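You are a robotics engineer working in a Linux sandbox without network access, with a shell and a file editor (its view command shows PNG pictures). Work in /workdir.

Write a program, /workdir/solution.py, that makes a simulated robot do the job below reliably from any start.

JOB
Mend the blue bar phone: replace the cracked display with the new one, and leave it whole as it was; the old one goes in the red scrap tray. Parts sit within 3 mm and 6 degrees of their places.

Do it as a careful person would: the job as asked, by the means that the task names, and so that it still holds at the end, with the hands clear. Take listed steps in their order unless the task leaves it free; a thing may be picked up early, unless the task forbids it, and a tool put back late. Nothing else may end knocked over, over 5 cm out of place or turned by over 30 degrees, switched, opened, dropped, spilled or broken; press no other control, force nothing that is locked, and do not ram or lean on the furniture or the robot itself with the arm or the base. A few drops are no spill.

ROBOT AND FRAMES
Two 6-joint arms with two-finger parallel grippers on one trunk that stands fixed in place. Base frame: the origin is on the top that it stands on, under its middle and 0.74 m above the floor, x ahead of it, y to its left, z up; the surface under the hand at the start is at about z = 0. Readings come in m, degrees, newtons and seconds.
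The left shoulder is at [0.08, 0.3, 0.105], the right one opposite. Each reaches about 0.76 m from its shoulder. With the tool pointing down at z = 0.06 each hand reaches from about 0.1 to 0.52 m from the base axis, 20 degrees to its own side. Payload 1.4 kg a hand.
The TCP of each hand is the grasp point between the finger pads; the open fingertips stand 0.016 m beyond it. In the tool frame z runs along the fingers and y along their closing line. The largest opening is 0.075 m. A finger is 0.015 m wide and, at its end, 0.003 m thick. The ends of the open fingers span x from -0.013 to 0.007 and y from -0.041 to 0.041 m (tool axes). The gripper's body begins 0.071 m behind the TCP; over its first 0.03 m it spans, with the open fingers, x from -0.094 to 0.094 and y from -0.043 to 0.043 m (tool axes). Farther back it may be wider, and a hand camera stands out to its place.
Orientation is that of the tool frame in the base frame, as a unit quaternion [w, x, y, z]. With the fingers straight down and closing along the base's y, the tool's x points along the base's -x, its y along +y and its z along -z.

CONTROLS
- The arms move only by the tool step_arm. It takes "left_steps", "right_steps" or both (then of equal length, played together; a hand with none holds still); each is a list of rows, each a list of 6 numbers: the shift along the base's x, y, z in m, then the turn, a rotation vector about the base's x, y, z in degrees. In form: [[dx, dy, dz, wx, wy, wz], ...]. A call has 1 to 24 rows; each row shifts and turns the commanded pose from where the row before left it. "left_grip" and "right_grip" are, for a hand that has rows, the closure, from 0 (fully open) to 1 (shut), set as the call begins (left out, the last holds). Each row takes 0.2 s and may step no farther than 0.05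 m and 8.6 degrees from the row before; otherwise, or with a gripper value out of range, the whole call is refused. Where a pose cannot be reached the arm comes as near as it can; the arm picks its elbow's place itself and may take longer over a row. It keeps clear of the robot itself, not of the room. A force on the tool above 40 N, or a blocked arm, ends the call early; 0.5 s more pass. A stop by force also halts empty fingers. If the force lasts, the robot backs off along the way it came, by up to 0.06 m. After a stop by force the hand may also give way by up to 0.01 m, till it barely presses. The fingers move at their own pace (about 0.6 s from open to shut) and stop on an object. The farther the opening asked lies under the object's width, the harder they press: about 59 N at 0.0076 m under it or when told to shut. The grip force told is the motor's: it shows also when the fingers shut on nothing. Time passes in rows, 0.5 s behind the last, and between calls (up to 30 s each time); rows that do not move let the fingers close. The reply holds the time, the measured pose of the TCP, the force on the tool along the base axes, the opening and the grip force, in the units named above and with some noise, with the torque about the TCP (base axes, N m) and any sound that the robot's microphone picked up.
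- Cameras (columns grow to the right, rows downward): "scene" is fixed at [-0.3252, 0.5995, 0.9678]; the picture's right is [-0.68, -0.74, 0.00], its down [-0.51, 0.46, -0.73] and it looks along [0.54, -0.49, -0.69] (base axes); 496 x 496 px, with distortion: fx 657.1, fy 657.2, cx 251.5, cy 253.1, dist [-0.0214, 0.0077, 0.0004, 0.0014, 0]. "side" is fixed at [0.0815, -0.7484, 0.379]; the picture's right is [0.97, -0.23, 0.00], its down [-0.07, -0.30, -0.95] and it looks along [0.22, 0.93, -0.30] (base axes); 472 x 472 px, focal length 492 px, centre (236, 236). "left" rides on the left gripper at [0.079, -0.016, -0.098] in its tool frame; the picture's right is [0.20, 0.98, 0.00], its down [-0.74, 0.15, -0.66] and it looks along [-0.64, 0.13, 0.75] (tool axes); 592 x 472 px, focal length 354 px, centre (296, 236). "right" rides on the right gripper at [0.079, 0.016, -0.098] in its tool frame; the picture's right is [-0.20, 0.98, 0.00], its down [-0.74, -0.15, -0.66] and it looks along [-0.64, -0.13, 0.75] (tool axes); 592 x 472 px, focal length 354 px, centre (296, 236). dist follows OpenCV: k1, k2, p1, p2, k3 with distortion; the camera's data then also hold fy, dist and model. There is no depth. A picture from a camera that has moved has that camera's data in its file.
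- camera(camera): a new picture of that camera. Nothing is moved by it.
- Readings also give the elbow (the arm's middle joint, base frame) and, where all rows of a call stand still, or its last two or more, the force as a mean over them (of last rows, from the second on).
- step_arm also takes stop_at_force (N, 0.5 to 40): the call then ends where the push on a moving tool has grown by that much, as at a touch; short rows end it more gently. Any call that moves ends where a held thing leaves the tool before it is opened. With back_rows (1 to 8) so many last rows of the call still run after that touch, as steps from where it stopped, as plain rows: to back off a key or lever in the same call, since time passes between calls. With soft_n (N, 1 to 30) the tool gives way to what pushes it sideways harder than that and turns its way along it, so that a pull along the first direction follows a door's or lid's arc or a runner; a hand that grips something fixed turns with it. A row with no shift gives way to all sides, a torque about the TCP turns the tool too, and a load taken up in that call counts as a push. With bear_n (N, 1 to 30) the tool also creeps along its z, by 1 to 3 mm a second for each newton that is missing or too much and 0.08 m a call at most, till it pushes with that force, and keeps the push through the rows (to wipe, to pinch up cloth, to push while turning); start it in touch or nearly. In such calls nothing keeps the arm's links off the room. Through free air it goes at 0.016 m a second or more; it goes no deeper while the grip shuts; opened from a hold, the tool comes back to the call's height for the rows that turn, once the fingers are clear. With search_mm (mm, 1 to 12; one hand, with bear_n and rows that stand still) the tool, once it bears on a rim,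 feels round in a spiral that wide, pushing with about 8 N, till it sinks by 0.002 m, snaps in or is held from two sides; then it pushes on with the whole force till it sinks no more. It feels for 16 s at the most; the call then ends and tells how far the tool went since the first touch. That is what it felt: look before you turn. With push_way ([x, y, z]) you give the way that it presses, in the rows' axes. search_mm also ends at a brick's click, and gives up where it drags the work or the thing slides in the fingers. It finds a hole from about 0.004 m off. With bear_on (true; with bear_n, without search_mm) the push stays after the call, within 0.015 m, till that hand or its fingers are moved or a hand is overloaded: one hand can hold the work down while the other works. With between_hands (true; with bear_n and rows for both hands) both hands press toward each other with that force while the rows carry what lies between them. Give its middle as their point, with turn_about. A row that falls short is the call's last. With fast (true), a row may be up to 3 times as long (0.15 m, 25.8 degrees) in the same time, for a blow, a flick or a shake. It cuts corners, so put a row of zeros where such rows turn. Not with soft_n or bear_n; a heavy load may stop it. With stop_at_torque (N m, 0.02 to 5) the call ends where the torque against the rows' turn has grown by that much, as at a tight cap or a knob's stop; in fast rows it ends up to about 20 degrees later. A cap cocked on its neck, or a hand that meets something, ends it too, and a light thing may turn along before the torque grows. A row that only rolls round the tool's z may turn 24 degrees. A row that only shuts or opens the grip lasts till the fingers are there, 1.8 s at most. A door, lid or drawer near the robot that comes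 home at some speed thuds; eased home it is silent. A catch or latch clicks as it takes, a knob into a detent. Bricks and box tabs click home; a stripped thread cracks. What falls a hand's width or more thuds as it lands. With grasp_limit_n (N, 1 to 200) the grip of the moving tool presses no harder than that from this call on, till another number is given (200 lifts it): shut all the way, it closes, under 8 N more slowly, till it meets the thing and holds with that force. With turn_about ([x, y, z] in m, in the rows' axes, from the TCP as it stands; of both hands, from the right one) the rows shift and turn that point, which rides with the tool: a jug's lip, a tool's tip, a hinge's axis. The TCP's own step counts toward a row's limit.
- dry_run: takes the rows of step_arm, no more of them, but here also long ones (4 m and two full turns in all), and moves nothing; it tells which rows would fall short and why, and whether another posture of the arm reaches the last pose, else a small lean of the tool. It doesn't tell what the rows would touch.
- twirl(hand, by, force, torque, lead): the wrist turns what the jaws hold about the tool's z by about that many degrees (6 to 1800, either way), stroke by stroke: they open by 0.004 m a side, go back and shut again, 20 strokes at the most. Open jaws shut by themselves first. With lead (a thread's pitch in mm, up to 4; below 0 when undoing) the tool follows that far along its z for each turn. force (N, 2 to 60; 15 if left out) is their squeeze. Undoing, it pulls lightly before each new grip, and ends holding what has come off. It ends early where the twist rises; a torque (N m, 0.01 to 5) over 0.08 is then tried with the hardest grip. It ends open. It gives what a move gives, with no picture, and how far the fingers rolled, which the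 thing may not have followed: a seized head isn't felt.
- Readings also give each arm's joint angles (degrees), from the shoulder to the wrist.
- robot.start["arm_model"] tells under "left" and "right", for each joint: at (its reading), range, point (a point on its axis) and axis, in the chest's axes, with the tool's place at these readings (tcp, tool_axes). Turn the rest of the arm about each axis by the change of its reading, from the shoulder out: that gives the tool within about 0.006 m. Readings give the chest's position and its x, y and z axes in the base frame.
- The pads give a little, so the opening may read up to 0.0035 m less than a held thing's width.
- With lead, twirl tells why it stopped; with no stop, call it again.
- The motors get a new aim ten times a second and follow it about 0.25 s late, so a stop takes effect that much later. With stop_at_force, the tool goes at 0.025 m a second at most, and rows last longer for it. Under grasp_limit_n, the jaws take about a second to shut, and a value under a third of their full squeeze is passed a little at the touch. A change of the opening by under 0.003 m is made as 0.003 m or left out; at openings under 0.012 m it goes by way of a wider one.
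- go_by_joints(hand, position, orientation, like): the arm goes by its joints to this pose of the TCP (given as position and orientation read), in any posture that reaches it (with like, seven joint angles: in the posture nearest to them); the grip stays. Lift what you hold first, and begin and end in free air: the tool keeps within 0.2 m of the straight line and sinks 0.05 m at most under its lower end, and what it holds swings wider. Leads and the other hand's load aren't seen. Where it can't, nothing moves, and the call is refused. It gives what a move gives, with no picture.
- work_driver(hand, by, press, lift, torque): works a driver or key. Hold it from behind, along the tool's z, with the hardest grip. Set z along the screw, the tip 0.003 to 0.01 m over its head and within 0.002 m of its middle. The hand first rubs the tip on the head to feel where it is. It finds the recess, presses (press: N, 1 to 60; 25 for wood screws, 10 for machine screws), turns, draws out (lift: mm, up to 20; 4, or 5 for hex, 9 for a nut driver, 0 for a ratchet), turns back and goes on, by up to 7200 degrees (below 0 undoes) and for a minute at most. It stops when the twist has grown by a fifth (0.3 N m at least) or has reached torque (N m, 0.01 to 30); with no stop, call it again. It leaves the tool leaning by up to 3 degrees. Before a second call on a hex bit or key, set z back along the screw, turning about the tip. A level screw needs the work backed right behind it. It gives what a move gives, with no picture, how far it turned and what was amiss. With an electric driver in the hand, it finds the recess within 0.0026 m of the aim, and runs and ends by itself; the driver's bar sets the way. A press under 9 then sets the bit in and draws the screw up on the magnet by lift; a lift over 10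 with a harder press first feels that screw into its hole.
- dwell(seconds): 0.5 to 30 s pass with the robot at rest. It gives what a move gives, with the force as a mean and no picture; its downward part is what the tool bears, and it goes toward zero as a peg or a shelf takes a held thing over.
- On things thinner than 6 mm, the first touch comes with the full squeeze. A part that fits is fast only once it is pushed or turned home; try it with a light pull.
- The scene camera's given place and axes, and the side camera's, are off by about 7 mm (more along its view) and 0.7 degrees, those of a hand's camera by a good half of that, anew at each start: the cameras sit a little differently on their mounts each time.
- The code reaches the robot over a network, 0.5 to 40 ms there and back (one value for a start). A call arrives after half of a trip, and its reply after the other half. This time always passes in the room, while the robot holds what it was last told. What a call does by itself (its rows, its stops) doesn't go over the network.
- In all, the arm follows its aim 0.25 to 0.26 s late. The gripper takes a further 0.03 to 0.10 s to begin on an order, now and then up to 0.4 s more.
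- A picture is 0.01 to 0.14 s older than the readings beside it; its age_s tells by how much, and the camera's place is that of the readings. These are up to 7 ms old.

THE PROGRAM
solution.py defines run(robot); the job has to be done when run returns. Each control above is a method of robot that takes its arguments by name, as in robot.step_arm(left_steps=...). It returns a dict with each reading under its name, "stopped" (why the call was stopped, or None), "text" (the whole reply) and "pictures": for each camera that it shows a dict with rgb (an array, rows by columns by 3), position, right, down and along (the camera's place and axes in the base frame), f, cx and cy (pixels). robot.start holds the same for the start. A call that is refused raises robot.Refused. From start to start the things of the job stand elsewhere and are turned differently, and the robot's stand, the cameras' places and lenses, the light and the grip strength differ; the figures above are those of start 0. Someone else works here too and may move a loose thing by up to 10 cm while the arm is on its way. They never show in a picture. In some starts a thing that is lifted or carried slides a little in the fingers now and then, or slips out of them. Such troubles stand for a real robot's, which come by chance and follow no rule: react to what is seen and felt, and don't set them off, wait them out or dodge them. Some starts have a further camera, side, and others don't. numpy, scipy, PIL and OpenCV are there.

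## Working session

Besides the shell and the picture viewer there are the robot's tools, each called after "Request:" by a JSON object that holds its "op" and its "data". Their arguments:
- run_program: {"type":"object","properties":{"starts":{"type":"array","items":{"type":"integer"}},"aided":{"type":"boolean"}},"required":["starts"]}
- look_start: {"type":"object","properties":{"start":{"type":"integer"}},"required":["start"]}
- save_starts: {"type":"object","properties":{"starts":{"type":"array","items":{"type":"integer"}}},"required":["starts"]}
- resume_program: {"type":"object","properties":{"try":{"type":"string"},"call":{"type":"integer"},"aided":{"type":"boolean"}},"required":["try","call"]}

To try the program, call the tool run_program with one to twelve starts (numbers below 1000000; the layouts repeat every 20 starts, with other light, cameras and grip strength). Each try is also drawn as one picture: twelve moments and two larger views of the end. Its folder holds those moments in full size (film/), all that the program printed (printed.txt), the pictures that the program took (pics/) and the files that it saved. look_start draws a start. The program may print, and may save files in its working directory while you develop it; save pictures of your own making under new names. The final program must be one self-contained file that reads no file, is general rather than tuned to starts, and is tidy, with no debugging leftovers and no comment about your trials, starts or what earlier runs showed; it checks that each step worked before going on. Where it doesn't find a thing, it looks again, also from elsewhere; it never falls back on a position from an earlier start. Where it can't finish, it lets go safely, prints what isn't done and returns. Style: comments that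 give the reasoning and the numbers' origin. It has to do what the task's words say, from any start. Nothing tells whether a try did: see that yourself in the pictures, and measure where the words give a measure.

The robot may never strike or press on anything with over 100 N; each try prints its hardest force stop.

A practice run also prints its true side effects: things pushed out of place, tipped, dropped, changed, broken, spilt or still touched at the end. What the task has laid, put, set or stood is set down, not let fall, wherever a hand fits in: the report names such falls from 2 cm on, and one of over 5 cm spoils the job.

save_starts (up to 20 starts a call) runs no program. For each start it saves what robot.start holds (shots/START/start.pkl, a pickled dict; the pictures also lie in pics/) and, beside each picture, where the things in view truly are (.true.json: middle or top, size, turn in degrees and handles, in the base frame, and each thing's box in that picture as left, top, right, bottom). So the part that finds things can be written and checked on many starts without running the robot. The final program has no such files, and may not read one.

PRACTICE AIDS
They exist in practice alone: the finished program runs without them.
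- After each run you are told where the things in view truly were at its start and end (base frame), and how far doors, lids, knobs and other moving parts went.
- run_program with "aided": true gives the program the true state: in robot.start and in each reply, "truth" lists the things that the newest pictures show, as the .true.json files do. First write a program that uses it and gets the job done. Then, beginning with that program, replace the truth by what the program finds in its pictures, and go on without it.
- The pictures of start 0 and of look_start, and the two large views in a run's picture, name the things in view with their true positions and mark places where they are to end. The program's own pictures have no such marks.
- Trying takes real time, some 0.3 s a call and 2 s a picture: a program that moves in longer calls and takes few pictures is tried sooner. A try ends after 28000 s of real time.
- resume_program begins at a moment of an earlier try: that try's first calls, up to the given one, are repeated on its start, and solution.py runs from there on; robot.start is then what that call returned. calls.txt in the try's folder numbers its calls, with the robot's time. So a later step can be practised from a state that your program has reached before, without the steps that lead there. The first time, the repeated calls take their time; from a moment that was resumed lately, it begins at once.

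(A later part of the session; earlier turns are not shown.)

```bash
cd /workdir/dev; head -330 src/f_job.py
```

```text
# ---------------------------------------------------------------- the job

ROOM = 10                   # the fingers open this much wider than the part
PUSH = 5                    # a piece that is no farther from its seat still overlaps it, and can be pushed home
LIGHT_GRIP = 15             # they meet it with this force, so that it is not jolted more than need be
SPARES = 7, 3, 0            # room to leave for the hand's error; where there is no way with much, less has to do


@dataclass(eq=False)
class Hold:
    """A way to hold a part: the tool's pose in the part's frame, and how much room to leave for the hand's error."""
    cost: float
    arm: Arm
    grasp: np.ndarray
    spare: float


@dataclass(eq=False)
class Place:
    """A pose that a part may have, and what it then rests on."""
    cost: float
    support: Thing
    pose: np.ndarray


class Job(Bench):
    """Moves the parts, one step at a time; after each step the next is chosen from where the parts then are."""

    def __init__(self, robot):
        super().__init__(robot)
        self.setbacks = []          # arms and tool poses at which something has gone wrong
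        self.falls = []             # where parts have slipped from the fingers
        self.blocked = []           # where a part could not be set down
        self.suspects = []          # loose things that someone may have moved into the way of the fingers

    # ------------------------------------------------------------ planning

    def bare_places(self, part, yaws):
        """Places on the table where a part can be laid, the best first.

        The frame has the first choice: with its loose pieces it should go the shortest way, and turn the least.
        """
        middle, cells, cell = MAP
        points = grid(middle, cells, cell)
        taken = self.clutter / self.evidence
        boxes = [(solid[0], pose()) for solid in ROBOT] + [(SHELL, T) for T in self.blocked]
        boxes += [(thing.model.box, thing.pose) for thing in self.things if part not in thing.stack]
        if part is self.cover and self.frame.base is self.phone:
            boxes += [(STEEL, place.pose) for place in self.goals(self.frame, self.table)[:1]]
        for box, T in boxes:
            taken[outside(box, apply(inv(T), points)) < 3] = 100
        # No farther out than the phone, where the arms reach well and the leaflets are not in the way.
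        way, care = points - self.phone.pose[:3, 3], 3 if part is self.frame else 1
        detour = care * norm(way, axis=2) / 150 + np.maximum(190 - points[..., 0], 0) / 40 + 100 * (way[..., 0] > 12)
        places = []
        for yaw in yaws:
            around = outside(part.model.box, apply(pose(yaw=-yaw), grid(np.zeros(3), 61, cell))) < 14   # for fingers
            cost = cv2.filter2D(taken, -1, around / around.sum()) * 30 + detour
            best = (cost == cv2.erode(cost, np.ones((13, 13)))) & (cost < 12)
            turn = care * abs(wrap(yaw - bearing(part.pose[:3, 0])))
            places += [Place(c + turn / 90, self.table, pose(*p, yaw)) for c, p in zip(cost[best], points[best])]
        return sorted(places, key=lambda place: place.cost)[:150]

    def goals(self, part, destination):
        """The places that the part may have at its destination."""
        if destination is part.home:
            return [Place(0, destination, part.target)]
        if destination is self.table:
            return self.bare_places(part, bearing(part.pose[:3, 0]) + np.arange(0, 360, 30))
        inside = (pose(x, y, 4, yaw) for x in (0, -12, 12, -22, 22) for y in (0, -10, 10) for yaw in range(0, 360, 30))
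        return [Place(abs(T[0, 3]) / 20 + abs(T[1, 3]) / 10, destination, destination.pose @ T) for T in inside
                if outside(BIN_IN, apply(T, part.footprint(0))).max() < -3]     # on the tray's floor, 4 mm thick

    def holds(self, part, askew, spare):
        """The ways to hold a part. Leaning the tool adds reach. What lies askew may have room for the fingers only
        higher up or toward one end, and what has fallen close beside something only on its far side."""
        holds, end = [], part.model.box[2] / 5
        shifts = [(0, 0, 0)] + [(x, 0, z) for x in (0, -end, end) for z in (0, 1.2)][1:] * askew
        if part.wall:
            shifts += [(part.wall[0] - part.pinch[0], side * (part.model.box[3] - part.wall[1]) / 2, 0)
                       for side in (1, -1)]
        for arm, turn, lean, (x, y, z) in itertools.product(self.arms, range(0, 360, 90), (0, -10, 10, -20, 20), shifts):
            corner = 5 * np.sin(np.radians(abs(lean)))      # the fingertip is 10 mm wide, so a corner dips
            grasp = pose(x, y, z + corner) @ pose(*part.pinch, turn, lean) @ DOWN @ pose(z=-TIP)
            if part.width(grasp) + ROOM < WIDE and not (x and turn % 180) and not (y and abs(lean) > 10):
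                holds.append(Hold((lean / 10) ** 2 + abs(x) / end + abs(y) / 4 + z, arm, grasp, spare))
        return holds

    def toll(self, hold, place):
        """The cost of having a part at this place with this hold; infinite if that is plainly out of reach."""
        arm, tool = hold.arm, place.pose @ hold.grasp
        if abs(arm.heading(tool)[1]) > 135 or not 120 < apart(tool, arm.foot) < 550:
            return np.inf
        setbacks = sum(arm is other and apart(tool, X) < 15 and norm(minus(tool, X)) < 15 for other, X in self.setbacks)
        beyond = apply(tool, BODY)[:, 0].max() - self.phone.pose[0, 3]      # a leaflet stands behind the phone
        return hold.cost / 2 + place.cost + arm.strain(tool) + 2 * setbacks + max(0, beyond - 120) / 20

    def possible(self, part, hold, place):
        """Whether fingers and gripper have room there, and the arm reaches it."""
        arm, tool, spare = hold.arm, place.pose @ hold.grasp, hold.spare
        tips = apply(tool, np.concatenate(arm.fingers(FINGER_SOLID, part.width(hold.grasp) + ROOM)))
        if place.support is part.home:      # a part that has slid between the fingers would land after them
            if part.by_wall(hold.grasp) or apply(inv(place.pose), tips)[:, 2].min() < .5:
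                return False
        elif part is self.held:             # should they land first, the part drops that little
            tips[:, 2] += max(2.5, 1 - tips[:, 2].min())
        elif part.freedom is ASKEW:         # they may be stopped a little short
            tips[:, 2] += 2.5
        return (tips[:, 2].min() > 0 and self.gap(tips, part) > spare / 2
                and self.gap(apply(tool, BODY), part) > spare
                and min(arm.slack(tool), arm.slack(pose(z=30) @ tool)) > 1 + spare / 2
                and self.reaches(arm, *(pose(*shift) @ tool for shift in spare * np.r_[np.eye(2), -np.eye(2)])))

    def plan(self, part, destination, spare):
        """How to hold a part and where to take it: to its destination, or if no hold serves well at both ends, to
        a place on the table where it can be taken afresh, by either hand. None if there is no way."""
        toll, possible = functools.cache(self.toll), functools.cache(functools.partial(self.possible, part))

        def cheapest(routes):
            """Those routes, lists of (hold, place), that can be taken, by their cost. Checks are made when needed."""
            priced = sorted(((sum(toll(*stop) for stop in route), route) for route in routes), key=lambda r: r[0])
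            return ((cost, route) for cost, route in priced if cost < np.inf and all(possible(*s) for s in route))

        goals, here = self.goals(part, destination), Place(0, part.base, part.pose)
        if part is self.held:
            legs = lambda place, hold=Hold(0, part.base, inv(part.local), 0): [[(hold, place)]]
        else:
            holds = self.holds(part, part.freedom is ASKEW, spare)
            legs = lambda place: [[(hold, here), (hold, place)] for hold in holds]
        best = list(itertools.islice(cheapest(leg for goal in goals for leg in legs(goal)), 1))
        if destination is not self.table and not (best and best[0][0] < 6):
            ends = [route[0] for hold in self.holds(part, False, spare)
                    for _, route in itertools.islice(cheapest([(hold, goal)] for goal in goals), 1)]
            ends = sorted(ends, key=lambda end: toll(*end))[:8]
            stops = [Place(1 + place.cost / 4, self.table, place.pose) for place in self.goals(part, self.table)]
            best += itertools.islice(cheapest(leg + [(end[0], stop), end]
                                              for stop in stops for leg in legs(stop) for end in ends), 1)
        _, route = min(best, key=lambda option: option[0], default=(0, []))
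        return next((stop for stop in route if stop[1] is not here), None)

    def pushing_hold(self, piece):
        """If a piece lies partly in its seat: a hold whose fingers close the way that it has to go, or None."""
        x, y, z, _, _, yaw = abs(offset(piece.pose, piece.target))
        if max(x, y, 2 * z, yaw / 4) > PUSH:
            return None
        seat = Place(0, piece.home, piece.target)
        holds = [hold for hold in self.holds(piece, False, 3) if (abs(hold.grasp[0, 1]) > .7) == (x > max(y, .7))]
        return next((hold for hold in sorted(holds, key=lambda hold: self.toll(hold, seat))
                     if self.toll(hold, seat) < 6 and self.possible(piece, hold, seat)), None)

    # ------------------------------------------------------------ handling

    def lookout(self, arm, tool):
        """Above and short of a tool pose, from where the camera sees the place whole."""
        return arm.eased(arm.drawn_in(tool, np.clip(apart(tool, arm.foot) - 170, 0, 30)) @ pose(z=-55))

    def lose(self, thing):
        thing.put(self.table, thing.pose, thing.freedom)
        thing.lost = True

    def must(self, seen, thing):
        if not seen and not (thing is self.held and thing.model.small):     # the fingers hide much of a small part
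            if thing.freedom is LEVEL or thing.freedom is ASKEW:
                self.lose(thing)
            elif not self.held:                             # it cannot move, so the hands have lost their bearings
                for arm in self.arms:
                    arm.error = np.zeros(6)
            raise Mishap(f'the {thing.name} is not where it was')

    def must_see(self, picture, *things):
        for thing in things:
            self.must(self.see(picture, thing), thing)

    def shake(self, T):
        """Something has fallen or jammed at T, so what lies open and loose in its seat near by has to be checked."""
        for part in self.parts:
            lid = self.cover if part in self.pieces else self.frame
            if part.base is part.home and not part.snaps and lid.base is not self.phone and apart(part.pose, T) < 130:
                part.freedom, part.jolted = ASKEW, part in self.pieces

    @staticmethod
    def steer(arm, goal, look, tolerance, tries):
        """Bring the tool to the pose goal(), which each look() renews. At every nudge it sticks and slips by about a
        millimetre, so a close tolerance takes several tries. Returns what the fingertips miss."""
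        for _ in range(tries):
            arm.settle(goal(), .75 * tolerance[1], .65 * tolerance[2])
            arm.relax()
            look()
            miss = abs(offset(arm.pose @ pose(z=TIP), goal() @ pose(z=TIP)))
            if (miss < tolerance).all():
                break
        return miss

    def pinch(self, arm, part, grasp, in_seat=False):
        """Steer the fingers round a part, or round its seat, and close them lightly."""
        def look(radius=0):
            self.must(self.spot(arm.photo(), part.anchor, radius * (part.anchor is part)), part.anchor)

        def goal(rise=0):
            return (part.target if in_seat else part.pose) @ pose(z=rise) @ grasp

        planned, width = part.pose, part.width(grasp)
        opening = width + ROOM + 1.5 * PUSH * in_seat
        self.travel(arm, self.lookout(arm, goal()))
        arm.grip(opening + 4)
        look(130)
        if norm(minus(part.pose, planned)) > 25:
            raise Mishap(f'the {part.name} has moved')
        arm.move(goal(part.model.top + 6), pace=12)
        arm.grip(opening)
        look()
        arm.move(goal(1), pace=6)
        tolerance, tries = ((2, .45, .8, 2, 2, 1.2), 12) if in_seat else ((2, 1.5, .7, 2, 2, 2), 4)
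        if (self.steer(arm, goal, look, tolerance, tries) > [6, 4.5, 2.8, 6, 6, 6]).any():
            raise Mishap(f'the fingers cannot get round the {part.name}')
        arm.grip(0, LIGHT_GRIP)
        if abs(arm.width - width + .5) > 1.8:               # the pads give a little
            part.retry(.5 if arm.width > width else -.5)    # they met the rim, or passed over the part
            arm.grip(opening)
            raise Mishap(f'the fingers missed the {part.name}')

    def pick(self, arm, part, grasp):
        """Grip a part and draw it up."""
        self.pinch(arm, part, grasp)
        arm.grip(0, part.force)
        arm.load, start, part.misses = arm.width, arm.read, 0
        miss = offset(inv(part.pose) @ arm.pose, grasp) * [1, 0, 1, 0, 1, 0]    # the fingers centre and square it
        part.put(arm, arm.pose @ inv(grasp @ twist(miss)), HELD)
        # A part that is snapped in lets go at 7 to 15 N, and the arm gives about 1.5 mm for each newton.
        arm.lift(11, 4)
        while minus(arm.read, start)[2] < 6:
            if arm.lag < -50:
                arm.relax()
                self.release(arm, part)
                raise Mishap(f'the {part.name} does not come off')
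            arm.lift(5, 3)
        self.must_see(arm.photo(), part)

    def push_home(self, arm, piece, grasp):
        """Fingers that close right over the middle of the seat take the piece there, and it drops off its rim."""
        self.pinch(arm, piece, grasp, in_seat=True)
        self.setbacks.append((arm, arm.pose))               # should it not have, another way is tried next
        self.release(arm, piece)
        piece.put(piece.home, piece.target, ASKEW)

    def release(self, arm, part):
        """Let go, and draw back for a look."""
        part.put(self.table, part.pose, ASKEW)
        arm.grip(arm.width + 9)
        arm.lift(part.model.top + 10, 6)
        arm.move(self.lookout(arm, pose(z=-part.model.top - 10) @ arm.pose))
        return arm.photo()

    def lay(self, arm, part, support, goal):
        """Set a part down on the table or in the tray."""
        place = inv(support.pose) @ goal
        self.travel(arm, goal @ inv(part.local))
        picture = arm.photo()
        self.see(picture, part)
        if support is self.tray:
            self.must(self.see(picture, support, 130), support)
            if apart(support.pose @ place, goal) > 25 or abs(minus(support.pose @ place, goal)[5]) > 15:
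                raise Mishap('the tray has moved')
            goal = support.pose @ place
        arm.move(pose(z=6) @ goal @ inv(part.local), pace=6)
        arm.touch_down(goal @ inv(part.local), 2)
        if part.pose[2, 3] > goal[2, 3] + 10:
            self.blocked.append(goal)
            raise Mishap(f'something is in the way of the {part.name}')
        arm.ease_off()
        picture = self.release(arm, part)
        if support is self.tray:
            self.must_see(picture, support)
        part.put(self.table, at_height(levelled(part.pose), goal[2, 3]), LEVEL)
        self.must_see(picture, part)

    def insert(self, arm, part):
        """Put a part into its seat. Most have half a millimetre of play and nothing that guides them in."""
        def look():
            self.must_see(arm.photo(), part.home.anchor, part)

        def goal(rise=0, aside=0):
            return part.target @ pose(0, aside, rise) @ inv(part.local)

        self.travel(arm, goal())
        look()
        arm.move(goal(part.hover + 4), pace=6)
        look()
        if part in self.pieces:     # rubbing on the rim would twist it in the fingers, so it is let go just above that
            arm.move(goal(part.hover + 1), pace=6)
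            if self.steer(arm, lambda: goal(part.hover), look, (.5, .5, 1, 3, 3, 1.2), 20)[:3].max() > 3:
                raise Mishap(f'the {part.name} does not go in')
        else:
            self.land(arm, part, goal, look)
        picture = self.release(arm, part)
        part.put(part.home, part.pose, ASKEW)
        if part.snaps:
            self.judge(picture, part)
        if part is self.frame:      # on its way a piece may have hopped onto its rim, and the cover would hide that
            for piece in (piece for piece in self.pieces if piece.base is part):
                piece.freedom = ASKEW
                self.confirm(picture, piece)

    def land(self, arm, part, goal, look):
        """Friction bends each descent. So the part is set down lightly, and lifted and aimed afresh until it is seen
        to be in. Only then is it pressed, if it has to snap."""
        for aside in (0, 0, 0, -.4, .4, 0, -.7, .7, -1, 1):
            arm.sounds = ''
            arm.settle(goal(part.hover + 4, aside), .6, 1.5)
            arm.touch_down(goal(0, aside), 1.3)
            look()
            if (part.misfit(part.pose) < part.fit).all():
                break
            arm.move(goal(part.hover + 5), pace=6)
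        else:
            raise Mishap(f'the {part.name} does not go in')
        while part.snaps and 'snap' not in arm.sounds:
            if arm.force[2] > 33 or arm.lag > 55:
                arm.relax()
                self.shake(part.pose)
                raise Mishap(f'the {part.name} does not snap in')
            arm.lift(-4, 2)
        arm.ease_off()

    def confirm(self, picture, part):
        """Take a part as seated, if it is plainly seen to lie flat in its seat."""
        flat = self.sighting(picture, part, part.target, LEVEL)
        if flat.score > .78 and part.seated_at(flat.true):
            part.put(part.home, flat.true if part in self.pieces else part.target, FIXED)
        return part.freedom is FIXED
```

```bash
cd /workdir/dev; tail -n +331 src/f_job.py; cat src/z_debug.py
```

```text
    def judge(self, picture, part):
        """Decide whether a part sits in its seat or lies loose. False if the picture does not show."""
        if not self.see(picture, part.home.anchor):
            return False
        if not self.confirm(picture, part):
            if not self.spot(picture, part, 0):
                return False
            if part.seated_at(part.pose):
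                part.put(part.home, part.target, FIXED)
            else:
                part.put(self.table, part.pose, part.freedom)
        part.jolted = 0 if part.freedom is FIXED else max(0, part.jolted - 1 / 3)
        return True

    def check(self, part):
        """Judge a part from above; from the side, lying on the rim is hard to tell from lying a little aside."""
        pictures = itertools.chain(self.pictures_of(part.pose, 2, steep=True), self.pictures_of(part.pose, 2))
        self.must(any(self.judge(picture, part) for picture in pictures), part)

    # ------------------------------------------------------------ the order of things

    def to_do(self):
        """The parts that are not yet where they next belong, each with that place."""
        def pending(*steps):
            return [(part, place) for part, place in steps
                    if part.base is not place or part.lost or part.freedom is ASKEW]

        def urgency(piece):         # first those that have yet to be looked at, then those whose seats are free
            return piece.base is self.frame or piece.lost, self.headroom(apply(piece.target, piece.footprint(0)), piece)

        if not self.old.lost and self.old.base is self.table:
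            inside = apply(inv(self.tray.pose), self.old.pose[:3, 3])
            if outside(BIN_IN, inside) < -17 and inside[2] < 9:
                self.old.put(self.tray, self.old.pose, FIXED)
        displays = pending((self.old, self.tray), (self.new, self.phone))
        pieces = pending(*((piece, self.frame) for piece in sorted(self.pieces, key=urgency, reverse=True)))
        opening = pending((self.cover, self.table)) if displays or pieces else []
        if displays or pieces and self.frame.base is not self.phone:
            opening += pending((self.frame, self.table))
        # A display that has fallen may lie on the pieces; otherwise a piece may have fallen into the displays' way.
        fallen = any(part is self.held or part.base is self.table and part.freedom is ASKEW for part, _ in displays)
        closing = pending((self.frame, self.phone), (self.cover, self.phone))
        return opening + (displays + pieces if fallen else pieces + displays) + closing

    def find(self, thing):
        """Look where it was last, then where something has fallen, then everywhere."""
        places = [thing.pose] + [T for T in self.falls[::-1] if 50 < apart(T, thing.pose) < 200][:1]
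        if not any(self.inspect(thing, T, 140, 3) for T in places):
            self.search(thing)

    def advance(self, part, destination):
        """One step toward having the part at its destination: find it, check it, pick it up, or put it down."""
        held = self.held
        if held and held.base.emptied:                      # it has slipped out, and lies somewhere below
            held.base.load = 0
            held.put(self.table, at_height(held.pose, 0), ASKEW)
            self.falls.append(held.pose)
            self.shake(held.pose)
            return self.lose(held)
        if held and (held is not part or destination.lost):
            part, destination = held, self.table
        while self.suspects and not held:
            thing = self.suspects.pop()
            self.inspect(thing, thing.pose, 130, 2)
        for thing in (part, destination):
            if thing.lost:
                return self.find(thing)
        if part.base is part.home and part.freedom is ASKEW:
            return self.check(part)
        push = not held and destination is self.frame and self.pushing_hold(part)
        plans = (self.plan(part, goal, spare) for goal in [destination] + [self.table] * bool(held) for spare in SPARES)
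        hold, place = (push, None) if push else next(filter(None, plans), (None, None))
        if not hold:
            return self.reconsider(part, destination)
        arm, tool = hold.arm, (place.pose if held else part.pose) @ hold.grasp
        try:
            if push:
                self.push_home(arm, part, hold.grasp)
            elif not held:
                self.pick(arm, part, hold.grasp)
            elif place.support is part.home:
                self.insert(arm, part)
            else:
                self.lay(arm, part, place.support, place.pose)
        except Mishap:
            if not arm.emptied:                             # a slip is chance; anything else may happen again
                self.setbacks.append((arm, tool))
            if not self.held and not part.lost:
                self.reconsider(part, destination)
            raise

    def reconsider(self, part, destination):
        """A part could not be taken. If that happens again, things may not lie as they seem to: look afresh."""
        part.misses += 1
        if part.misses > 12:
            raise Failure(f'the hands cannot bring the {part.name} to the {destination.name}')
        if part.misses % 2 == 0:
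            self.suspects = [thing for thing in self.things if thing.freedom is LEVEL and thing not in part.stack
                             and (thing is destination or apart(thing.pose, part.pose) < 200)]
            if part.base is self.table:
                part.freedom, part.lost = ASKEW, True

    def mend(self):
        for picture in self.search(self.phone, self.new, self.tray):
            self.note(picture)
        for _ in range(150):                                # thirteen steps do it if nothing goes wrong
            steps = self.to_do()
            if not steps:
                return
            try:
                self.advance(*steps[0])
            except Mishap as mishap:
                print('again:', mishap)
        raise Failure('too many steps went wrong')

    def set_down(self, anywhere):
        """Lay what is still held on a bare place, or anywhere: straight down from where it is."""
        if self.held and anywhere:
            self.held.base.touch_down(at_height(self.held.base.pose, TIP), 3)
            self.held.base.ease_off()
            self.release(self.held.base, self.held)
        elif self.held:
            self.advance(self.held, self.table)

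    def withdraw(self):
        """Empty the hands and park them, as far as that can be done."""
        for step, argument in [(self.set_down, False), (self.set_down, True)] + [(self.park, arm) for arm in self.out]:
            try:
                step(argument)
            except (Failure, Mishap, self.robot.Refused) as trouble:
                print('while withdrawing:', trouble)


def run(robot):
    job = Job(robot)
    try:
        job.mend()
        print('done')
    except (Failure, Mishap, robot.Refused) as trouble:
        print('stopped:', trouble)
        print('not done:', ', '.join(f'{part.name} to {place.name}' for part, place in job.to_do()))
    finally:
        job.withdraw()




# ---- debug layer (never part of the final file)
import pickle, time, traceback
np.set_printoptions(suppress=True, linewidth=200, precision=1)
_L = open('log.txt', 'w'); _P = open('pics.pkl', 'wb'); _S = dict(n=0, calls=0, truth={}, clock=0, job=None, fits=[])
def log(*a): print('%4d %5.0f' % (_S['calls'], _S['clock']), *a, file=_L, flush=True)
def v(x, d=1): return '[' + ' '.join('%.*f' % (d, a) for a in x) + ']'
def tp(T): return '(%.0f %.0f %.1f y%.0f t%.1f)' % (*T[:3, 3], wrap(bearing(T[:3, 1]) - 90), np.degrees(np.arccos(min(1, abs(T[2, 2])))))
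_NAMES = {'phone': 'rear housing', 'tray': 'red scrap tray', 'cover': 'blue front cover', 'frame': 'steel inner frame', 'keypad': 'number keypad'}
_DROP = [('frame', 'lay'), ('cover', 'insert'), ('new display', 'insert')]
_WALL = []
_RIM = []
_RIM_ON = 'phone'
_OUT = []

def _tr(thing):
    t = _S['truth'].get(_NAMES.get(thing.name, thing.name))
    return '' if not t else 'true(%.0f %.0f %.0f y%.0f t%.0f)' % (t['centre'][0] * 1e3, t['centre'][1] * 1e3, t['foot_top_z'][0] * 1e3, wrap(t['yaw'] + 90), t['tilt'])
class _Robot:
    def __init__(s, r): s.r = r; s.start = r.start; s.Refused = r.Refused
    def __getattr__(s, k):
        def f(**kw):
            _S['calls'] += 1
            if k == 'step_arm' and _S.get('drop') is not None:
                key = [a for a in kw if a.endswith('_steps')][0]; side = key[:-6]; rows = kw[key]; n = int(_S['drop']); _S['drop'] -= len(rows)
                if n < len(rows):
                    _S['drop'] = None; log('   INJECT drop at row', n, 'of', len(rows))
                    r = s.r.step_arm(**{key: rows[:n] or [[0] * 6]})
                    s.r.step_arm(**{key: [[0] * 6], side + '_grip': max(0, 1 - (r[side + '_grip_width'] * 1000 + 4) / 75)})
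                    r = dict(s.r.step_arm(**{key: rows[n:n + 1] + [[0] * 6] * 4, side + '_grip': 1})); r['stopped'] = 'injected: the held thing left the tool'; _S['calls'] += 2
                    return r
            r = getattr(s.r, k)(**kw); _S['clock'] = r.get('clock', _S['clock'])
            for t in r.get('truth') or []:
                if 'centre' in t: _S['truth'][t['name']] = t
            odd = [l[:160] for l in r['text'].splitlines() if l.startswith('heard') or 'short by' in l and k != 'dry_run']
            if odd or r.get('stopped'): log('   !!', r.get('stopped'), odd[:2])
            if k == 'dry_run' and 'fall short' in r['text']: log('   would fall', r['text'][:330].replace('\n', ' | '), len(next(iter(kw.values()))))
            if k == 'camera': _S['n'] += 1; _S['data'] = r['pictures'][kw['camera']]
            return r
        return f
def _state():
    return {t.name: (t.pose, getattr(t.base, 'name', getattr(t.base, 'side', None)), t.freedom, t.lost) for t in _S['job'].things}
_pi = Picture.__init__
def _init(s, data, camera, arm=None):
    _pi(s, data, camera, arm); s.n = _S['n']
    if data is _S.get('data'):
        d = dict(n=s.n, pic=dict(data, rgb=cv2.imencode('.png', data['rgb'])[1]), state=_state(), truth=dict(_S['truth']), side='scene')
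        if arm: d.update(side=arm.side, read=arm.read.copy(), error=arm.error.copy(), mount=arm.mount.copy(), width=arm.width)
        pickle.dump(d, _P); _P.flush()
Picture.__init__ = _init
_sg = Bench.sighting
def _sighting(s, *a):
    r = _sg(s, *a); _S['fits'].append(r); return r
Bench.sighting = _sighting
_see = Bench.see
def _seen(s, picture, thing, *a, **k):
    _S['fits'] = []; e = picture.arm.error.copy(); ok = _see(s, picture, thing, *a, **k); F = _S['fits']
    b = max(F, key=lambda f: f.score); alt = max([f.score for f in F if norm(minus(f.seen, b.seen)) > 3] + [0])
    log('   #%d see %s %s %.2f/%.2f/%d' % (picture.n, thing.name[:7], 'ok' if ok else 'NO', b.score, alt, len(F)),
        *(('in hand', v(offset(thing.local, DOWN))) if thing.freedom is HELD else (tp(thing.pose), 'derr', v(picture.arm.error - e), _tr(thing))))
    return ok
Bench.see = _seen
def _wrap(cls, name, after=None):
    f = getattr(cls, name); static = isinstance(cls.__dict__[name], staticmethod)
    def d(x): return tp(x) if isinstance(x, np.ndarray) and x.shape == (4, 4) else getattr(x, 'name', getattr(x, 'side', '%.1f' % x if isinstance(x, (int, float)) else ''))
    def g(*a, **k):
        if not after: log(name, *map(d, a))
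        if name in ('lay', 'insert'): _S['act'] = name
        r = f(*a, **k)
        if after: log('  ', name, after(r, *a))
        return r
    setattr(cls, name, staticmethod(g) if static else g)
for _n in ('pick', 'lay', 'insert', 'push_home'): _wrap(Job, _n)
_wrap(Job, 'steer', lambda r, *a: v(r))
_po = Job.possible
def _possible(s, part, hold, place):
    if part.name in _WALL and part.base is s.table and part.freedom is LEVEL and np.allclose(place.pose, part.pose) and not part.by_wall(hold.grasp): return False
    return _po(s, part, hold, place)
Job.possible = _possible
_pk = Job.pick
def _pick(s, arm, part, grasp):
    _pk(s, arm, part, grasp)
    if part.by_wall(grasp) and part.name in _WALL: _WALL.remove(part.name)
Job.pick = _pick
_ph = Job.pushing_hold
Job.pushing_hold = lambda s, p: None if hasattr(p, '_seat') else _ph(s, p)
for _n in ('inspect', 'tour', 'identify', 'park'): _wrap(Bench, _n)
_wrap(Job, 'plan', lambda r, *a: '%s grasp%s -> %s %s spare %s' % (r[0].arm.side, tp(r[0].grasp), r[1].support.name, tp(r[1].pose), a[-1]) if r else 'NONE %s' % a[-1])
_wrap(Job, 'reconsider')
_wrap(Job, 'judge', lambda r, j, p, part: '%s %s %s' % (part.name, part.base.name, _rel(part)))
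_wrap(Job, 'check')
_wrap(Bench, 'route', lambda r, j, arm, T: 'strayed %.1f %s' % (arm.strayed, v(minus(arm.read, arm.command))))
_wrap(Bench, 'reaches', lambda r, j, arm, T, *a: '%s %s %s' % (r, arm.side, tp(T)))
def _rel(part):
    a, b = (_S['truth'].get(_NAMES.get(t.name, t.name)) for t in (part, part.home))
    if not (a and b): return ''
    A, B = (pose(*np.multiply(t['centre'], 1e3), t['yaw'] + 90) for t in (a, b))
    return 'TRUE rel %s tilt %s z %s' % (v((offset(A, B) - np.r_[part.seat[:2, 3], 0, 0, 0, 0])[[0, 1, 5]]), a['tilt'], a['foot_top_z'])
_mf = Part.misfit
def _misfit(s, T):
    r = _mf(s, T); log('   misfit', s.name[:7], v(r, 2), v(offset(T, s.target), 2), _rel(s)); return r
Part.misfit = _misfit
_wrap(Job, 'confirm', lambda r, j, p, part: '#%d %s %s score %.2f' % (p.n, part.name, r, _S['fits'][-1].score))
_sk = Bench.skim
def _skim(s, arm, part, stops):
    r = _sk(s, arm, part, stops); c = _S.setdefault('carries', {}); c[part.name] = c.get(part.name, 0) + 1
    log('   skim', v([(T @ part.local)[2, 3] for T in r], 0))
    if (part.name, _S.get('act')) in _DROP: _DROP.remove((part.name, _S['act'])); _S['drop'] = 1 + _S['rng'].uniform(.2, .9) * sum(len(arm.line(A, B, 10 if part is s.frame else 25)) for A, B in zip(r, r[1:]))
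    return r
Bench.skim = _skim
_wrap(Arm, 'touch_down', lambda r, arm, T, *a: 'lag %.1f f %s miss %s' % (arm.lag, v(arm.force), v(minus(arm.pose, T))))
_wrap(Arm, 'grip', lambda r, arm, *a: '%s -> %.1f at %s' % (v(a), arm.width, tp(arm.pose)))
_wrap(Arm, 'settle', lambda r, arm, T, *a: v(minus(arm.pose, T)))
_wrap(Arm, 'nudge', lambda r, arm, T, *a: v(minus(arm.pose, T)) + ' cmd ' + v(minus(arm.command, arm.read)))
_wrap(Arm, 'relax', lambda r, arm: tp(arm.pose))
_wrap(Arm, 'calibrate', lambda r, arm, *a: '%s %s' % (arm.calibrated, v(arm.mount[:3, 3])))
_td = Job.to_do
def _todo(s):
    if _RIM and s.frame.base is getattr(s, _RIM_ON) and s.cover.base is s.table and s.frame.freedom is not ASKEW and s.frame.freedom is not HELD:
        name, dx, dy = _RIM[0]; p = next(p for p in s.pieces if p.name.startswith(name)); g = _S['rng']; sg = lambda: g.choice([-1, 1])
        if not hasattr(p, '_seat'):
            if all(q.freedom is FIXED for q in s.pieces):
                log('RIM state', *[q.name[:3] + _rel(q)[8:-17] for q in s.pieces])
                if not (dx or dy): raise Failure('end of test')
                p._seat = p.seat; p.put(s.table, p.pose, ASKEW); p.seat = p.seat @ pose(dx * (sg() if name == 'ear' else 1), dy * sg(), .5, g.uniform(-3, 3)); log('RIM', p.name, v(offset(p.seat, p._seat)))
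        elif p.base is s.frame:
            p.seat = p._seat; del p._seat; _RIM.pop(0); log('RIM done')
    r = _td(s)
    if _RIM and s.frame.base is getattr(s, _RIM_ON) and s.cover.base is s.table and s.frame.freedom is not ASKEW and s.frame.freedom is not HELD:
        return [x for x in r if x[0] in s.pieces] or [(s.pieces[2], s.frame)]
    if s.frame.base is s.table and s.frame.freedom is LEVEL:
        for p in s.pieces:
            if p.name in _OUT:
                if p.base is s.table: _OUT.remove(p.name)
                else: return [(p, s.table)] + r
    return r
Job.to_do = _todo
_ji = Job.__init__
def _jinit(s, robot): _ji(s, robot); _S['job'] = s; _S['rng'] = np.random.default_rng(int(robot.start['pictures']['left']['rgb'].sum()))
Job.__init__ = _jinit
_mi = Mishap.__init__
def _minit(s, *a): _mi(s, *a); log('MISHAP', *a)
Mishap.__init__ = _minit
_run = run
_print = print; _said = []
def print(*a, **k):
    if 'file' in k or a[0] != 'again:': return _print(*a, **k)
    m = str(a[1])[:70]
    if m not in _said: _said.append(m); _print('again:', m)
def run(robot):
    t = time.time()
    try: _run(_Robot(robot))
    except Exception: log(traceback.format_exc()); print(traceback.format_exc()[-600:])
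    print('calls %d pics %d clock %.0f cpu %.0f real %.0f' % (_S['calls'], _S['n'], _S['clock'], time.process_time(), time.time() - t))
    j = _S['job']; np.save('map.npy', j.clutter / j.evidence); _L.close(); _P.close()
_wrap(Arm, 'lift', lambda r, arm, *a: '%s f %s lag %.1f at %s w %.1f' % (v(a), v(arm.force), arm.lag, tp(arm.pose), arm.width))
```

```bash
cd /workdir/dev; cp -r src src_043; cat show.py; cat lib.py; cat sum.sh; cat moved.py; ls /workdir/runs | tail -20
```

```text
# show.py cols size run:n:thing[:radius] ...   (size 0: whole picture)
exec(open('/workdir/dev/lib.py').read())
ims=[];L=[];C={}; size=int(sys.argv[2])
for a in sys.argv[3:]:
    run,n,*rest=a.split(':'); run=run.replace('s','_start'); D=C.setdefault(run,None) or load(run); C[run]=D
    if not rest: ims.append(cv2.imdecode(D[int(n)]['pic']['rgb'],1)); L.append(a); continue
    name={'old':'cracked display','new':'new display','strip':'call key strip'}.get(rest[0],rest[0])
    j,p,t,X,ok,sc=replay(D[int(n)],name,int(rest[1]) if rest[1:] else 0); e=edges_of(j,p,t,X)
    ims.append(draw(p,[(e,X)],3) if size>0 else draw(p,[(e,X)],1,(0,0,592,472))); L.append('%s %.2f n%d'%(a,sc,len(e)))
mont(ims,int(sys.argv[1]),size=abs(size) or None,labels=L)
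import pickle,glob,sys,os,time
from PIL import Image
for f in('a_geom','b_models','c_vision','d_arm','e_bench','f_job'): exec(open(f'/workdir/dev/src/{f}.py').read())
np.set_printoptions(suppress=True,linewidth=200,precision=1)
I=np.eye(4)
class FR:
    start=pickle.load(open('/workdir/shots/0/start.pkl','rb'))
    def camera(s,camera): return dict(pictures={camera:s.pic})
def load(run):
    D={}
    with open(glob.glob(f'/workdir/runs/{run}/pics.pkl')[0],'rb') as f:
        while True:
            try: d=pickle.load(f)
            except EOFError: return D
            D[d['n']]=d
def restore(d):
    """job and picture as they were when picture d was taken"""
    r=FR(); r.pic=dict(d['pic'],rgb=cv2.imdecode(d['pic']['rgb'],1)); j=Job(r)
    B={t.name:t for t in j.things+[j.table]}; B.update({a.side:a for a in j.arms})
    if d['side']!='scene':
        a=B[d['side']]; a.read,a.error,a.mount,a.width=d['read'],d['error'],d['mount'],d['width']; p=a.photo()
    else: p=Picture(r.pic,camera_pose(r.pic))
    for t in j.things:
        if t.name not in d['state']: continue
        T,b,f,lost=d['state'][t.name]
        if b: t.put(B[b],T,next(F for F in(FIXED,LEVEL,ASKEW,HELD) if F[2]==0 and f[2]==0 and (F[0]==0)==(f[0]==0) or (F==f).all()))
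        t.lost=lost
    return j,p,B
def edges_of(j,p,t,T):
    return j.edges(p,t,T,False)
def draw(p,sets,s=3,box=None,pad=25):
    uvs=[p.project(apply(T,e[:,:3])) for e,T in sets]
    if box is None: A=np.concatenate(uvs); box=np.r_[np.maximum(A.min(0)-pad,0),A.max(0)+pad].astype(int)
    l,t,r,b=box
    im=cv2.resize(p.rgb[t:b,l:r].clip(0,255).astype(np.uint8),None,fx=s,fy=s,interpolation=cv2.INTER_CUBIC)
    for (e,T),uv in zip(sets,uvs):
        if not len(e): continue
        f,a,w=p.trace(e,T,2); m=((uv-f)*a).sum(1)
        for (u,v),ok in zip(uv,(w>0)&(abs(m)<1)): cv2.circle(im,(int((u-l+.5)*s),int((v-t+.5)*s)),1,(0,255,0) if ok else (255,0,255),-1)
    return im
def mont(ims,cols,f='/tmp/m.png',size=None,labels=None):
    if size: ims=[cv2.resize(i,None,fx=size/max(i.shape),fy=size/max(i.shape),interpolation=cv2.INTER_AREA) for i in ims]
    h=max(i.shape[0] for i in ims); w=max(i.shape[1] for i in ims); M=np.zeros((h*((len(ims)+cols-1)//cols),w*cols,3),np.uint8)
    for k,i in enumerate(ims):
        M[k//cols*h:k//cols*h+i.shape[0],k%cols*w:k%cols*w+i.shape[1]]=i
        if labels: cv2.putText(M,str(labels[k]),(k%cols*w+3,k//cols*h+14),0,.5,(255,255,0))
    Image.fromarray(M).save(f)
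def replay(d,name,radius=0):
    j,p,B=restore(d); t=B[name]; F=[]; sg=j.sighting
    j.sighting=lambda *a:(F.append(sg(*a)),F[-1])[1]
    cam=p.camera.copy(); ok=j.see(p,t,radius); b=max(F,key=lambda f:f.score)
    X=p.camera@inv(cam)@b.seen
    return j,p,t,X,ok,b.score
#!/bin/sh
# one line per step
for d in "$@"; do echo "== $d"; F=/workdir/runs/$d/log.txt; grep -v 'would fall' $F | grep 'INJECT\|MISHAP\|judge\|!!\|^ *[0-9]* *[0-9]* \(pick\|lay\|insert\|push_home\|tour\|inspect\|check\)' | grep -v 'injected' | sed 's/TRUE rel//; s/call key strip/strip/; s/ z \[0\.\([0-9]*\),.*/ z\1/' | cut -c1-5,11-130 | awk '{$1=$1};1' | awk 'NR>7' ; done
# when did things move (aided runs)
exec(open('/workdir/dev/lib.py').read())
for run in sys.argv[1:]:
    D=load(run); last={}
    for n,d in D.items():
        for k,t in d['truth'].items():
            if any(w in k for w in('leaflet','tray','pressure','gold','white','rest')):
                c=np.array(t['centre'])*1e3
                if k in last and norm(c-last[k])>1.5: print(run,n,k,last[k],c,d['side'],d['read'][:3,3] if 'read' in d else '')
                last[k]=c
040_start48
040_start49
040_start50
041_start47
041_start50
041_start51
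041_start52
041_start53
041_start54
042_start47
042_start50
042_start51
042_start52
042_start53
043_start55
043_start56
043_start57
043_start58
043_start60
043_start61
```

```bash
cd /workdir/dev; ./sum.sh 043_start61 | cut -c1-170 | head -70
```

```text
== 043_start61
82 pick right frame (-8 0 18.3 y0 t0.0)
96 !! None ['heard: pop']
98 lay right frame table (292 -178 0.0 y1 t0.0)
99 INJECT drop at row 11 of 24
101 inspect frame (291 -99 0.0 y7 t0.5) 140.0 3.0
107 pick right frame (-8 0 18.3 y0 t0.0)
125 lay right frame table (292 -181 0.0 y7 t0.0)
139 check keypad
144 judge keypad frame [-0.2 -0.2 -0.0] tilt 0 z006
144 check strip
147 judge strip frame [0.0 0.6 -0.0] tilt 0 z006
147 check earpiece
150 judge earpiece frame [-39.3 -21.5 156.0] tilt 0 z006
155 judge earpiece frame [-39.3 -21.5 156.0] tilt 0 z006
159 judge earpiece frame [-39.3 -21.5 156.0] tilt 0 z006
162 judge earpiece frame [-39.3 -21.5 156.0] tilt 0 z006
162 MISHAP the earpiece is not where it was
162 inspect earpiece (341 -178 6.5 y6 t0.0) 140.0 3.0
168 inspect earpiece (291 -99 0.0 y7 t0.5) 140.0 3.0
184 pick right earpiece (0 0 18.5 y-90 t0.0)
188 MISHAP the earpiece is not where it was
188 inspect earpiece (321 -43 11.3 y-176 t0.0) 140.0 3.0
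206 inspect earpiece (291 -99 0.0 y7 t0.5) 140.0 3.0
224 tour
261 inspect earpiece (315 -144 9.5 y-8 t0.5) 45.0 2.0
269 inspect earpiece (421 -336 6.7 y-3 t0.1) 45.0 2.0
279 pick right earpiece (-0 -0 18.5 y90 t0.0)
293 MISHAP the earpiece is not where it was
293 inspect earpiece (429 -372 0.0 y-0 t0.0) 140.0 3.0
300 pick right earpiece (-0 0 18.5 y0 t0.0)
333 MISHAP the fingers cannot get round the earpiece
335 pick right earpiece (-0 -0 18.5 y90 t0.0)
342 MISHAP the earpiece is not where it was
342 inspect earpiece (441 -330 0.0 y1 t0.0) 140.0 3.0
350 pick right earpiece (-0 -0 18.5 y90 t0.0)
382 MISHAP the fingers missed the earpiece
382 inspect frame (290 -184 0.0 y6 t0.0) 130.0 2.0
390 inspect earpiece (435 -378 0.0 y-1 t0.0) 140.0 3.0
401 pick right earpiece (0 0 18.0 y-90 t0.0)
407 MISHAP the earpiece is not where it was
407 inspect earpiece (449 -340 0.0 y2 t0.0) 140.0 3.0
414 pick right earpiece (-0 0 18.0 y0 t0.0)
435 MISHAP the earpiece is not where it was
435 inspect earpiece (431 -342 0.0 y-1 t0.0) 140.0 3.0
441 pick right earpiece (0 0 18.0 y-90 t0.0)
448 MISHAP the earpiece is not where it was
448 inspect earpiece (439 -347 0.0 y-3 t0.0) 140.0 3.0
455 pick right earpiece (-0 0 18.0 y0 t0.0)
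478 MISHAP the earpiece is not where it was
478 inspect earpiece (433 -362 0.0 y-3 t0.0) 140.0 3.0
484 pick right earpiece (-0 -3 18.6 y90 t10.0)
489 MISHAP the earpiece is not where it was
489 inspect earpiece (442 -344 0.0 y-2 t0.0) 140.0 3.0
498 pick right earpiece (0 3 18.6 y90 t10.0)
502 MISHAP the earpiece has moved
504 pick right earpiece (-0 -0 18.0 y90 t0.0)
542 MISHAP the fingers cannot get round the earpiece
542 inspect frame (287 -188 0.0 y5 t0.0) 130.0 2.0
549 inspect earpiece (436 -347 0.0 y-4 t0.0) 140.0 3.0
554 pick right earpiece (-5 0 18.7 y0 t20.0)
582 MISHAP the fingers cannot get round the earpiece
584 pick right earpiece (-0 0 18.0 y0 t0.0)
601 MISHAP the earpiece is not where it was
601 inspect earpiece (427 -343 0.0 y-7 t0.0) 140.0 3.0
607 pick right earpiece (0 3 18.6 y90 t10.0)
611 MISHAP the earpiece has moved
611 inspect frame (289 -190 0.0 y3 t0.0) 130.0 2.0
615 inspect earpiece (423 -328 0.0 y-4 t0.0) 140.0 3.0
623 pick right earpiece (0 0 18.0 y-90 t0.0)
```

```bash
cd /workdir/dev; grep -n 'see earpiec' /workdir/runs/043_start61/log.txt | cut -c1-170 | head -24; python show.py 3 0 043s61:36 043s61:38 043s61:40 043s61:41 043s61:42 043s61:43
```

```text
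171: 150   242    #38 see earpiec NO 0.36/0.00/13 (340 -178 6.5 y6 t0.0) derr [0.0 0.0 0.0 0.0 0.0 0.0] true(309 -201 6 y162 t0)
178: 155   259    #39 see earpiec NO 0.36/0.00/13 (342 -181 6.5 y7 t0.0) derr [0.0 0.0 0.0 0.0 0.0 0.0] true(309 -201 6 y162 t0)
185: 159   268    #40 see earpiec NO 0.37/0.28/13 (340 -177 6.5 y7 t0.0) derr [0.0 0.0 0.0 0.0 0.0 0.0] true(309 -201 6 y162 t0)
192: 162   274    #41 see earpiec NO 0.29/0.00/13 (341 -178 6.5 y6 t0.0) derr [0.0 0.0 0.0 0.0 0.0 0.0] true(309 -201 6 y162 t0)
199: 165   281    #42 see earpiec NO 0.59/0.55/24 (341 -178 6.5 y6 t0.0) derr [0.0 0.0 0.0 0.0 0.0 0.0] true(309 -201 6 y162 t0)
203: 168   287    #43 see earpiec NO 0.58/0.50/39 (341 -178 6.5 y6 t0.0) derr [0.0 0.0 0.0 0.0 0.0 0.0] true(309 -201 6 y162 t0)
211: 174   306    #44 see earpiec ok 0.72/0.72/41 (331 -42 13.0 y-88 t0.2) derr [0.0 -0.0 0.0 -0.0 -0.0 0.0] true(309 -201 6 y162 t0)
213: 174   306    #44 see earpiec ok 0.72/0.37/25 (330 -42 13.6 y-88 t0.3) derr [-0.0 -0.0 -0.0 -0.0 0.0 0.0] true(309 -201 6 y162 t0)
220: 182   332    #45 see earpiec ok 0.68/0.64/27 (311 -41 21.0 y-177 t0.0) derr [0.0 -0.0 -0.0 -0.0 -0.0 -0.0] true(309 -201 6 y162 t0)
222: 182   332    #45 see earpiec ok 0.65/0.59/22 (321 -43 11.0 y-176 t0.1) derr [-0.0 -0.0 -0.0 -0.0 0.0 -0.0] true(309 -201 6 y162 t0)
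230: 188   345    #46 see earpiec NO 0.54/0.49/53 (321 -43 11.3 y-176 t0.0) derr [0.0 0.0 0.0 0.0 0.0 0.0] true(309 -201 6 y162 t0)
239: 195   370    #47 see earpiec ok 0.89/0.69/53 (404 -81 21.0 y180 t0.9) derr [-0.1 0.1 -0.2 0.0 0.1 0.0] true(309 -201 6 y162 t0)
241: 195   370    #47 see earpiec ok 0.89/0.62/25 (403 -81 22.1 y179 t1.4) derr [-0.0 0.0 -0.0 0.0 0.0 0.0] true(309 -201 6 y162 t0)
249: 202   396    #48 see earpiec NO 0.39/0.39/27 (403 -81 22.1 y179 t0.0) derr [0.0 0.0 0.0 0.0 0.0 0.0] true(309 -201 6 y162 t0)
253: 206   403    #49 see earpiec NO 0.62/0.57/52 (403 -81 22.1 y179 t0.0) derr [0.0 0.0 0.0 0.0 0.0 0.0] true(309 -201 6 y162 t0)
260: 212   423    #50 see earpiec NO 0.56/0.54/41 (291 -99 0.0 y7 t0.5) derr [0.0 0.0 0.0 0.0 0.0 0.0] true(309 -201 6 y162 t0)
267: 220   449    #51 see earpiec NO 0.62/0.40/34 (291 -99 0.0 y7 t0.5) derr [0.0 0.0 0.0 0.0 0.0 0.0] true(309 -201 6 y162 t0)
271: 224   456    #52 see earpiec ok 0.73/0.66/34 (415 -100 13.0 y-4 t1.4) derr [0.0 -0.0 0.0 -0.0 -0.0 0.0] true(309 -201 6 y162 t0)
273: 224   456    #52 see earpiec NO 0.62/0.34/22 (411 -101 16.6 y-4 t0.0) derr [0.0 0.0 0.0 0.0 0.0 0.0] true(309 -201 6 y162 t0)
288: 264   536    #68 see earpiec ok 0.79/0.74/47 (342 -137 21.0 y-90 t0.5) derr [-0.0 0.0 0.0 0.0 0.0 0.0] true(309 -201 6 y162 t0)
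290: 264   536    #68 see earpiec ok 0.79/0.36/25 (351 -123 9.3 y-88 t0.2) derr [0.0 0.0 0.0 0.0 -0.0 -0.0] true(309 -201 6 y162 t0)
294: 269   553    #69 see earpiec NO 0.39/0.38/44 (351 -123 9.6 y-88 t0.0) derr [0.0 0.0 0.0 0.0 0.0 0.0] true(309 -201 6 y162 t0)
298: 274   567    #70 see earpiec ok 0.86/0.84/53 (445 -321 6.7 y-1 t0.0) derr [-0.8 0.1 -0.7 -0.0 0.5 -0.0] true(309 -201 6 y162 t0)
299: 274   567    #70 see earpiec ok 0.84/0.79/25 (447 -321 0.0 y0 t0.0) derr [-0.6 -0.3 -1.1 -0.2 0.6 0.0] true(309 -201 6 y162 t0)
```

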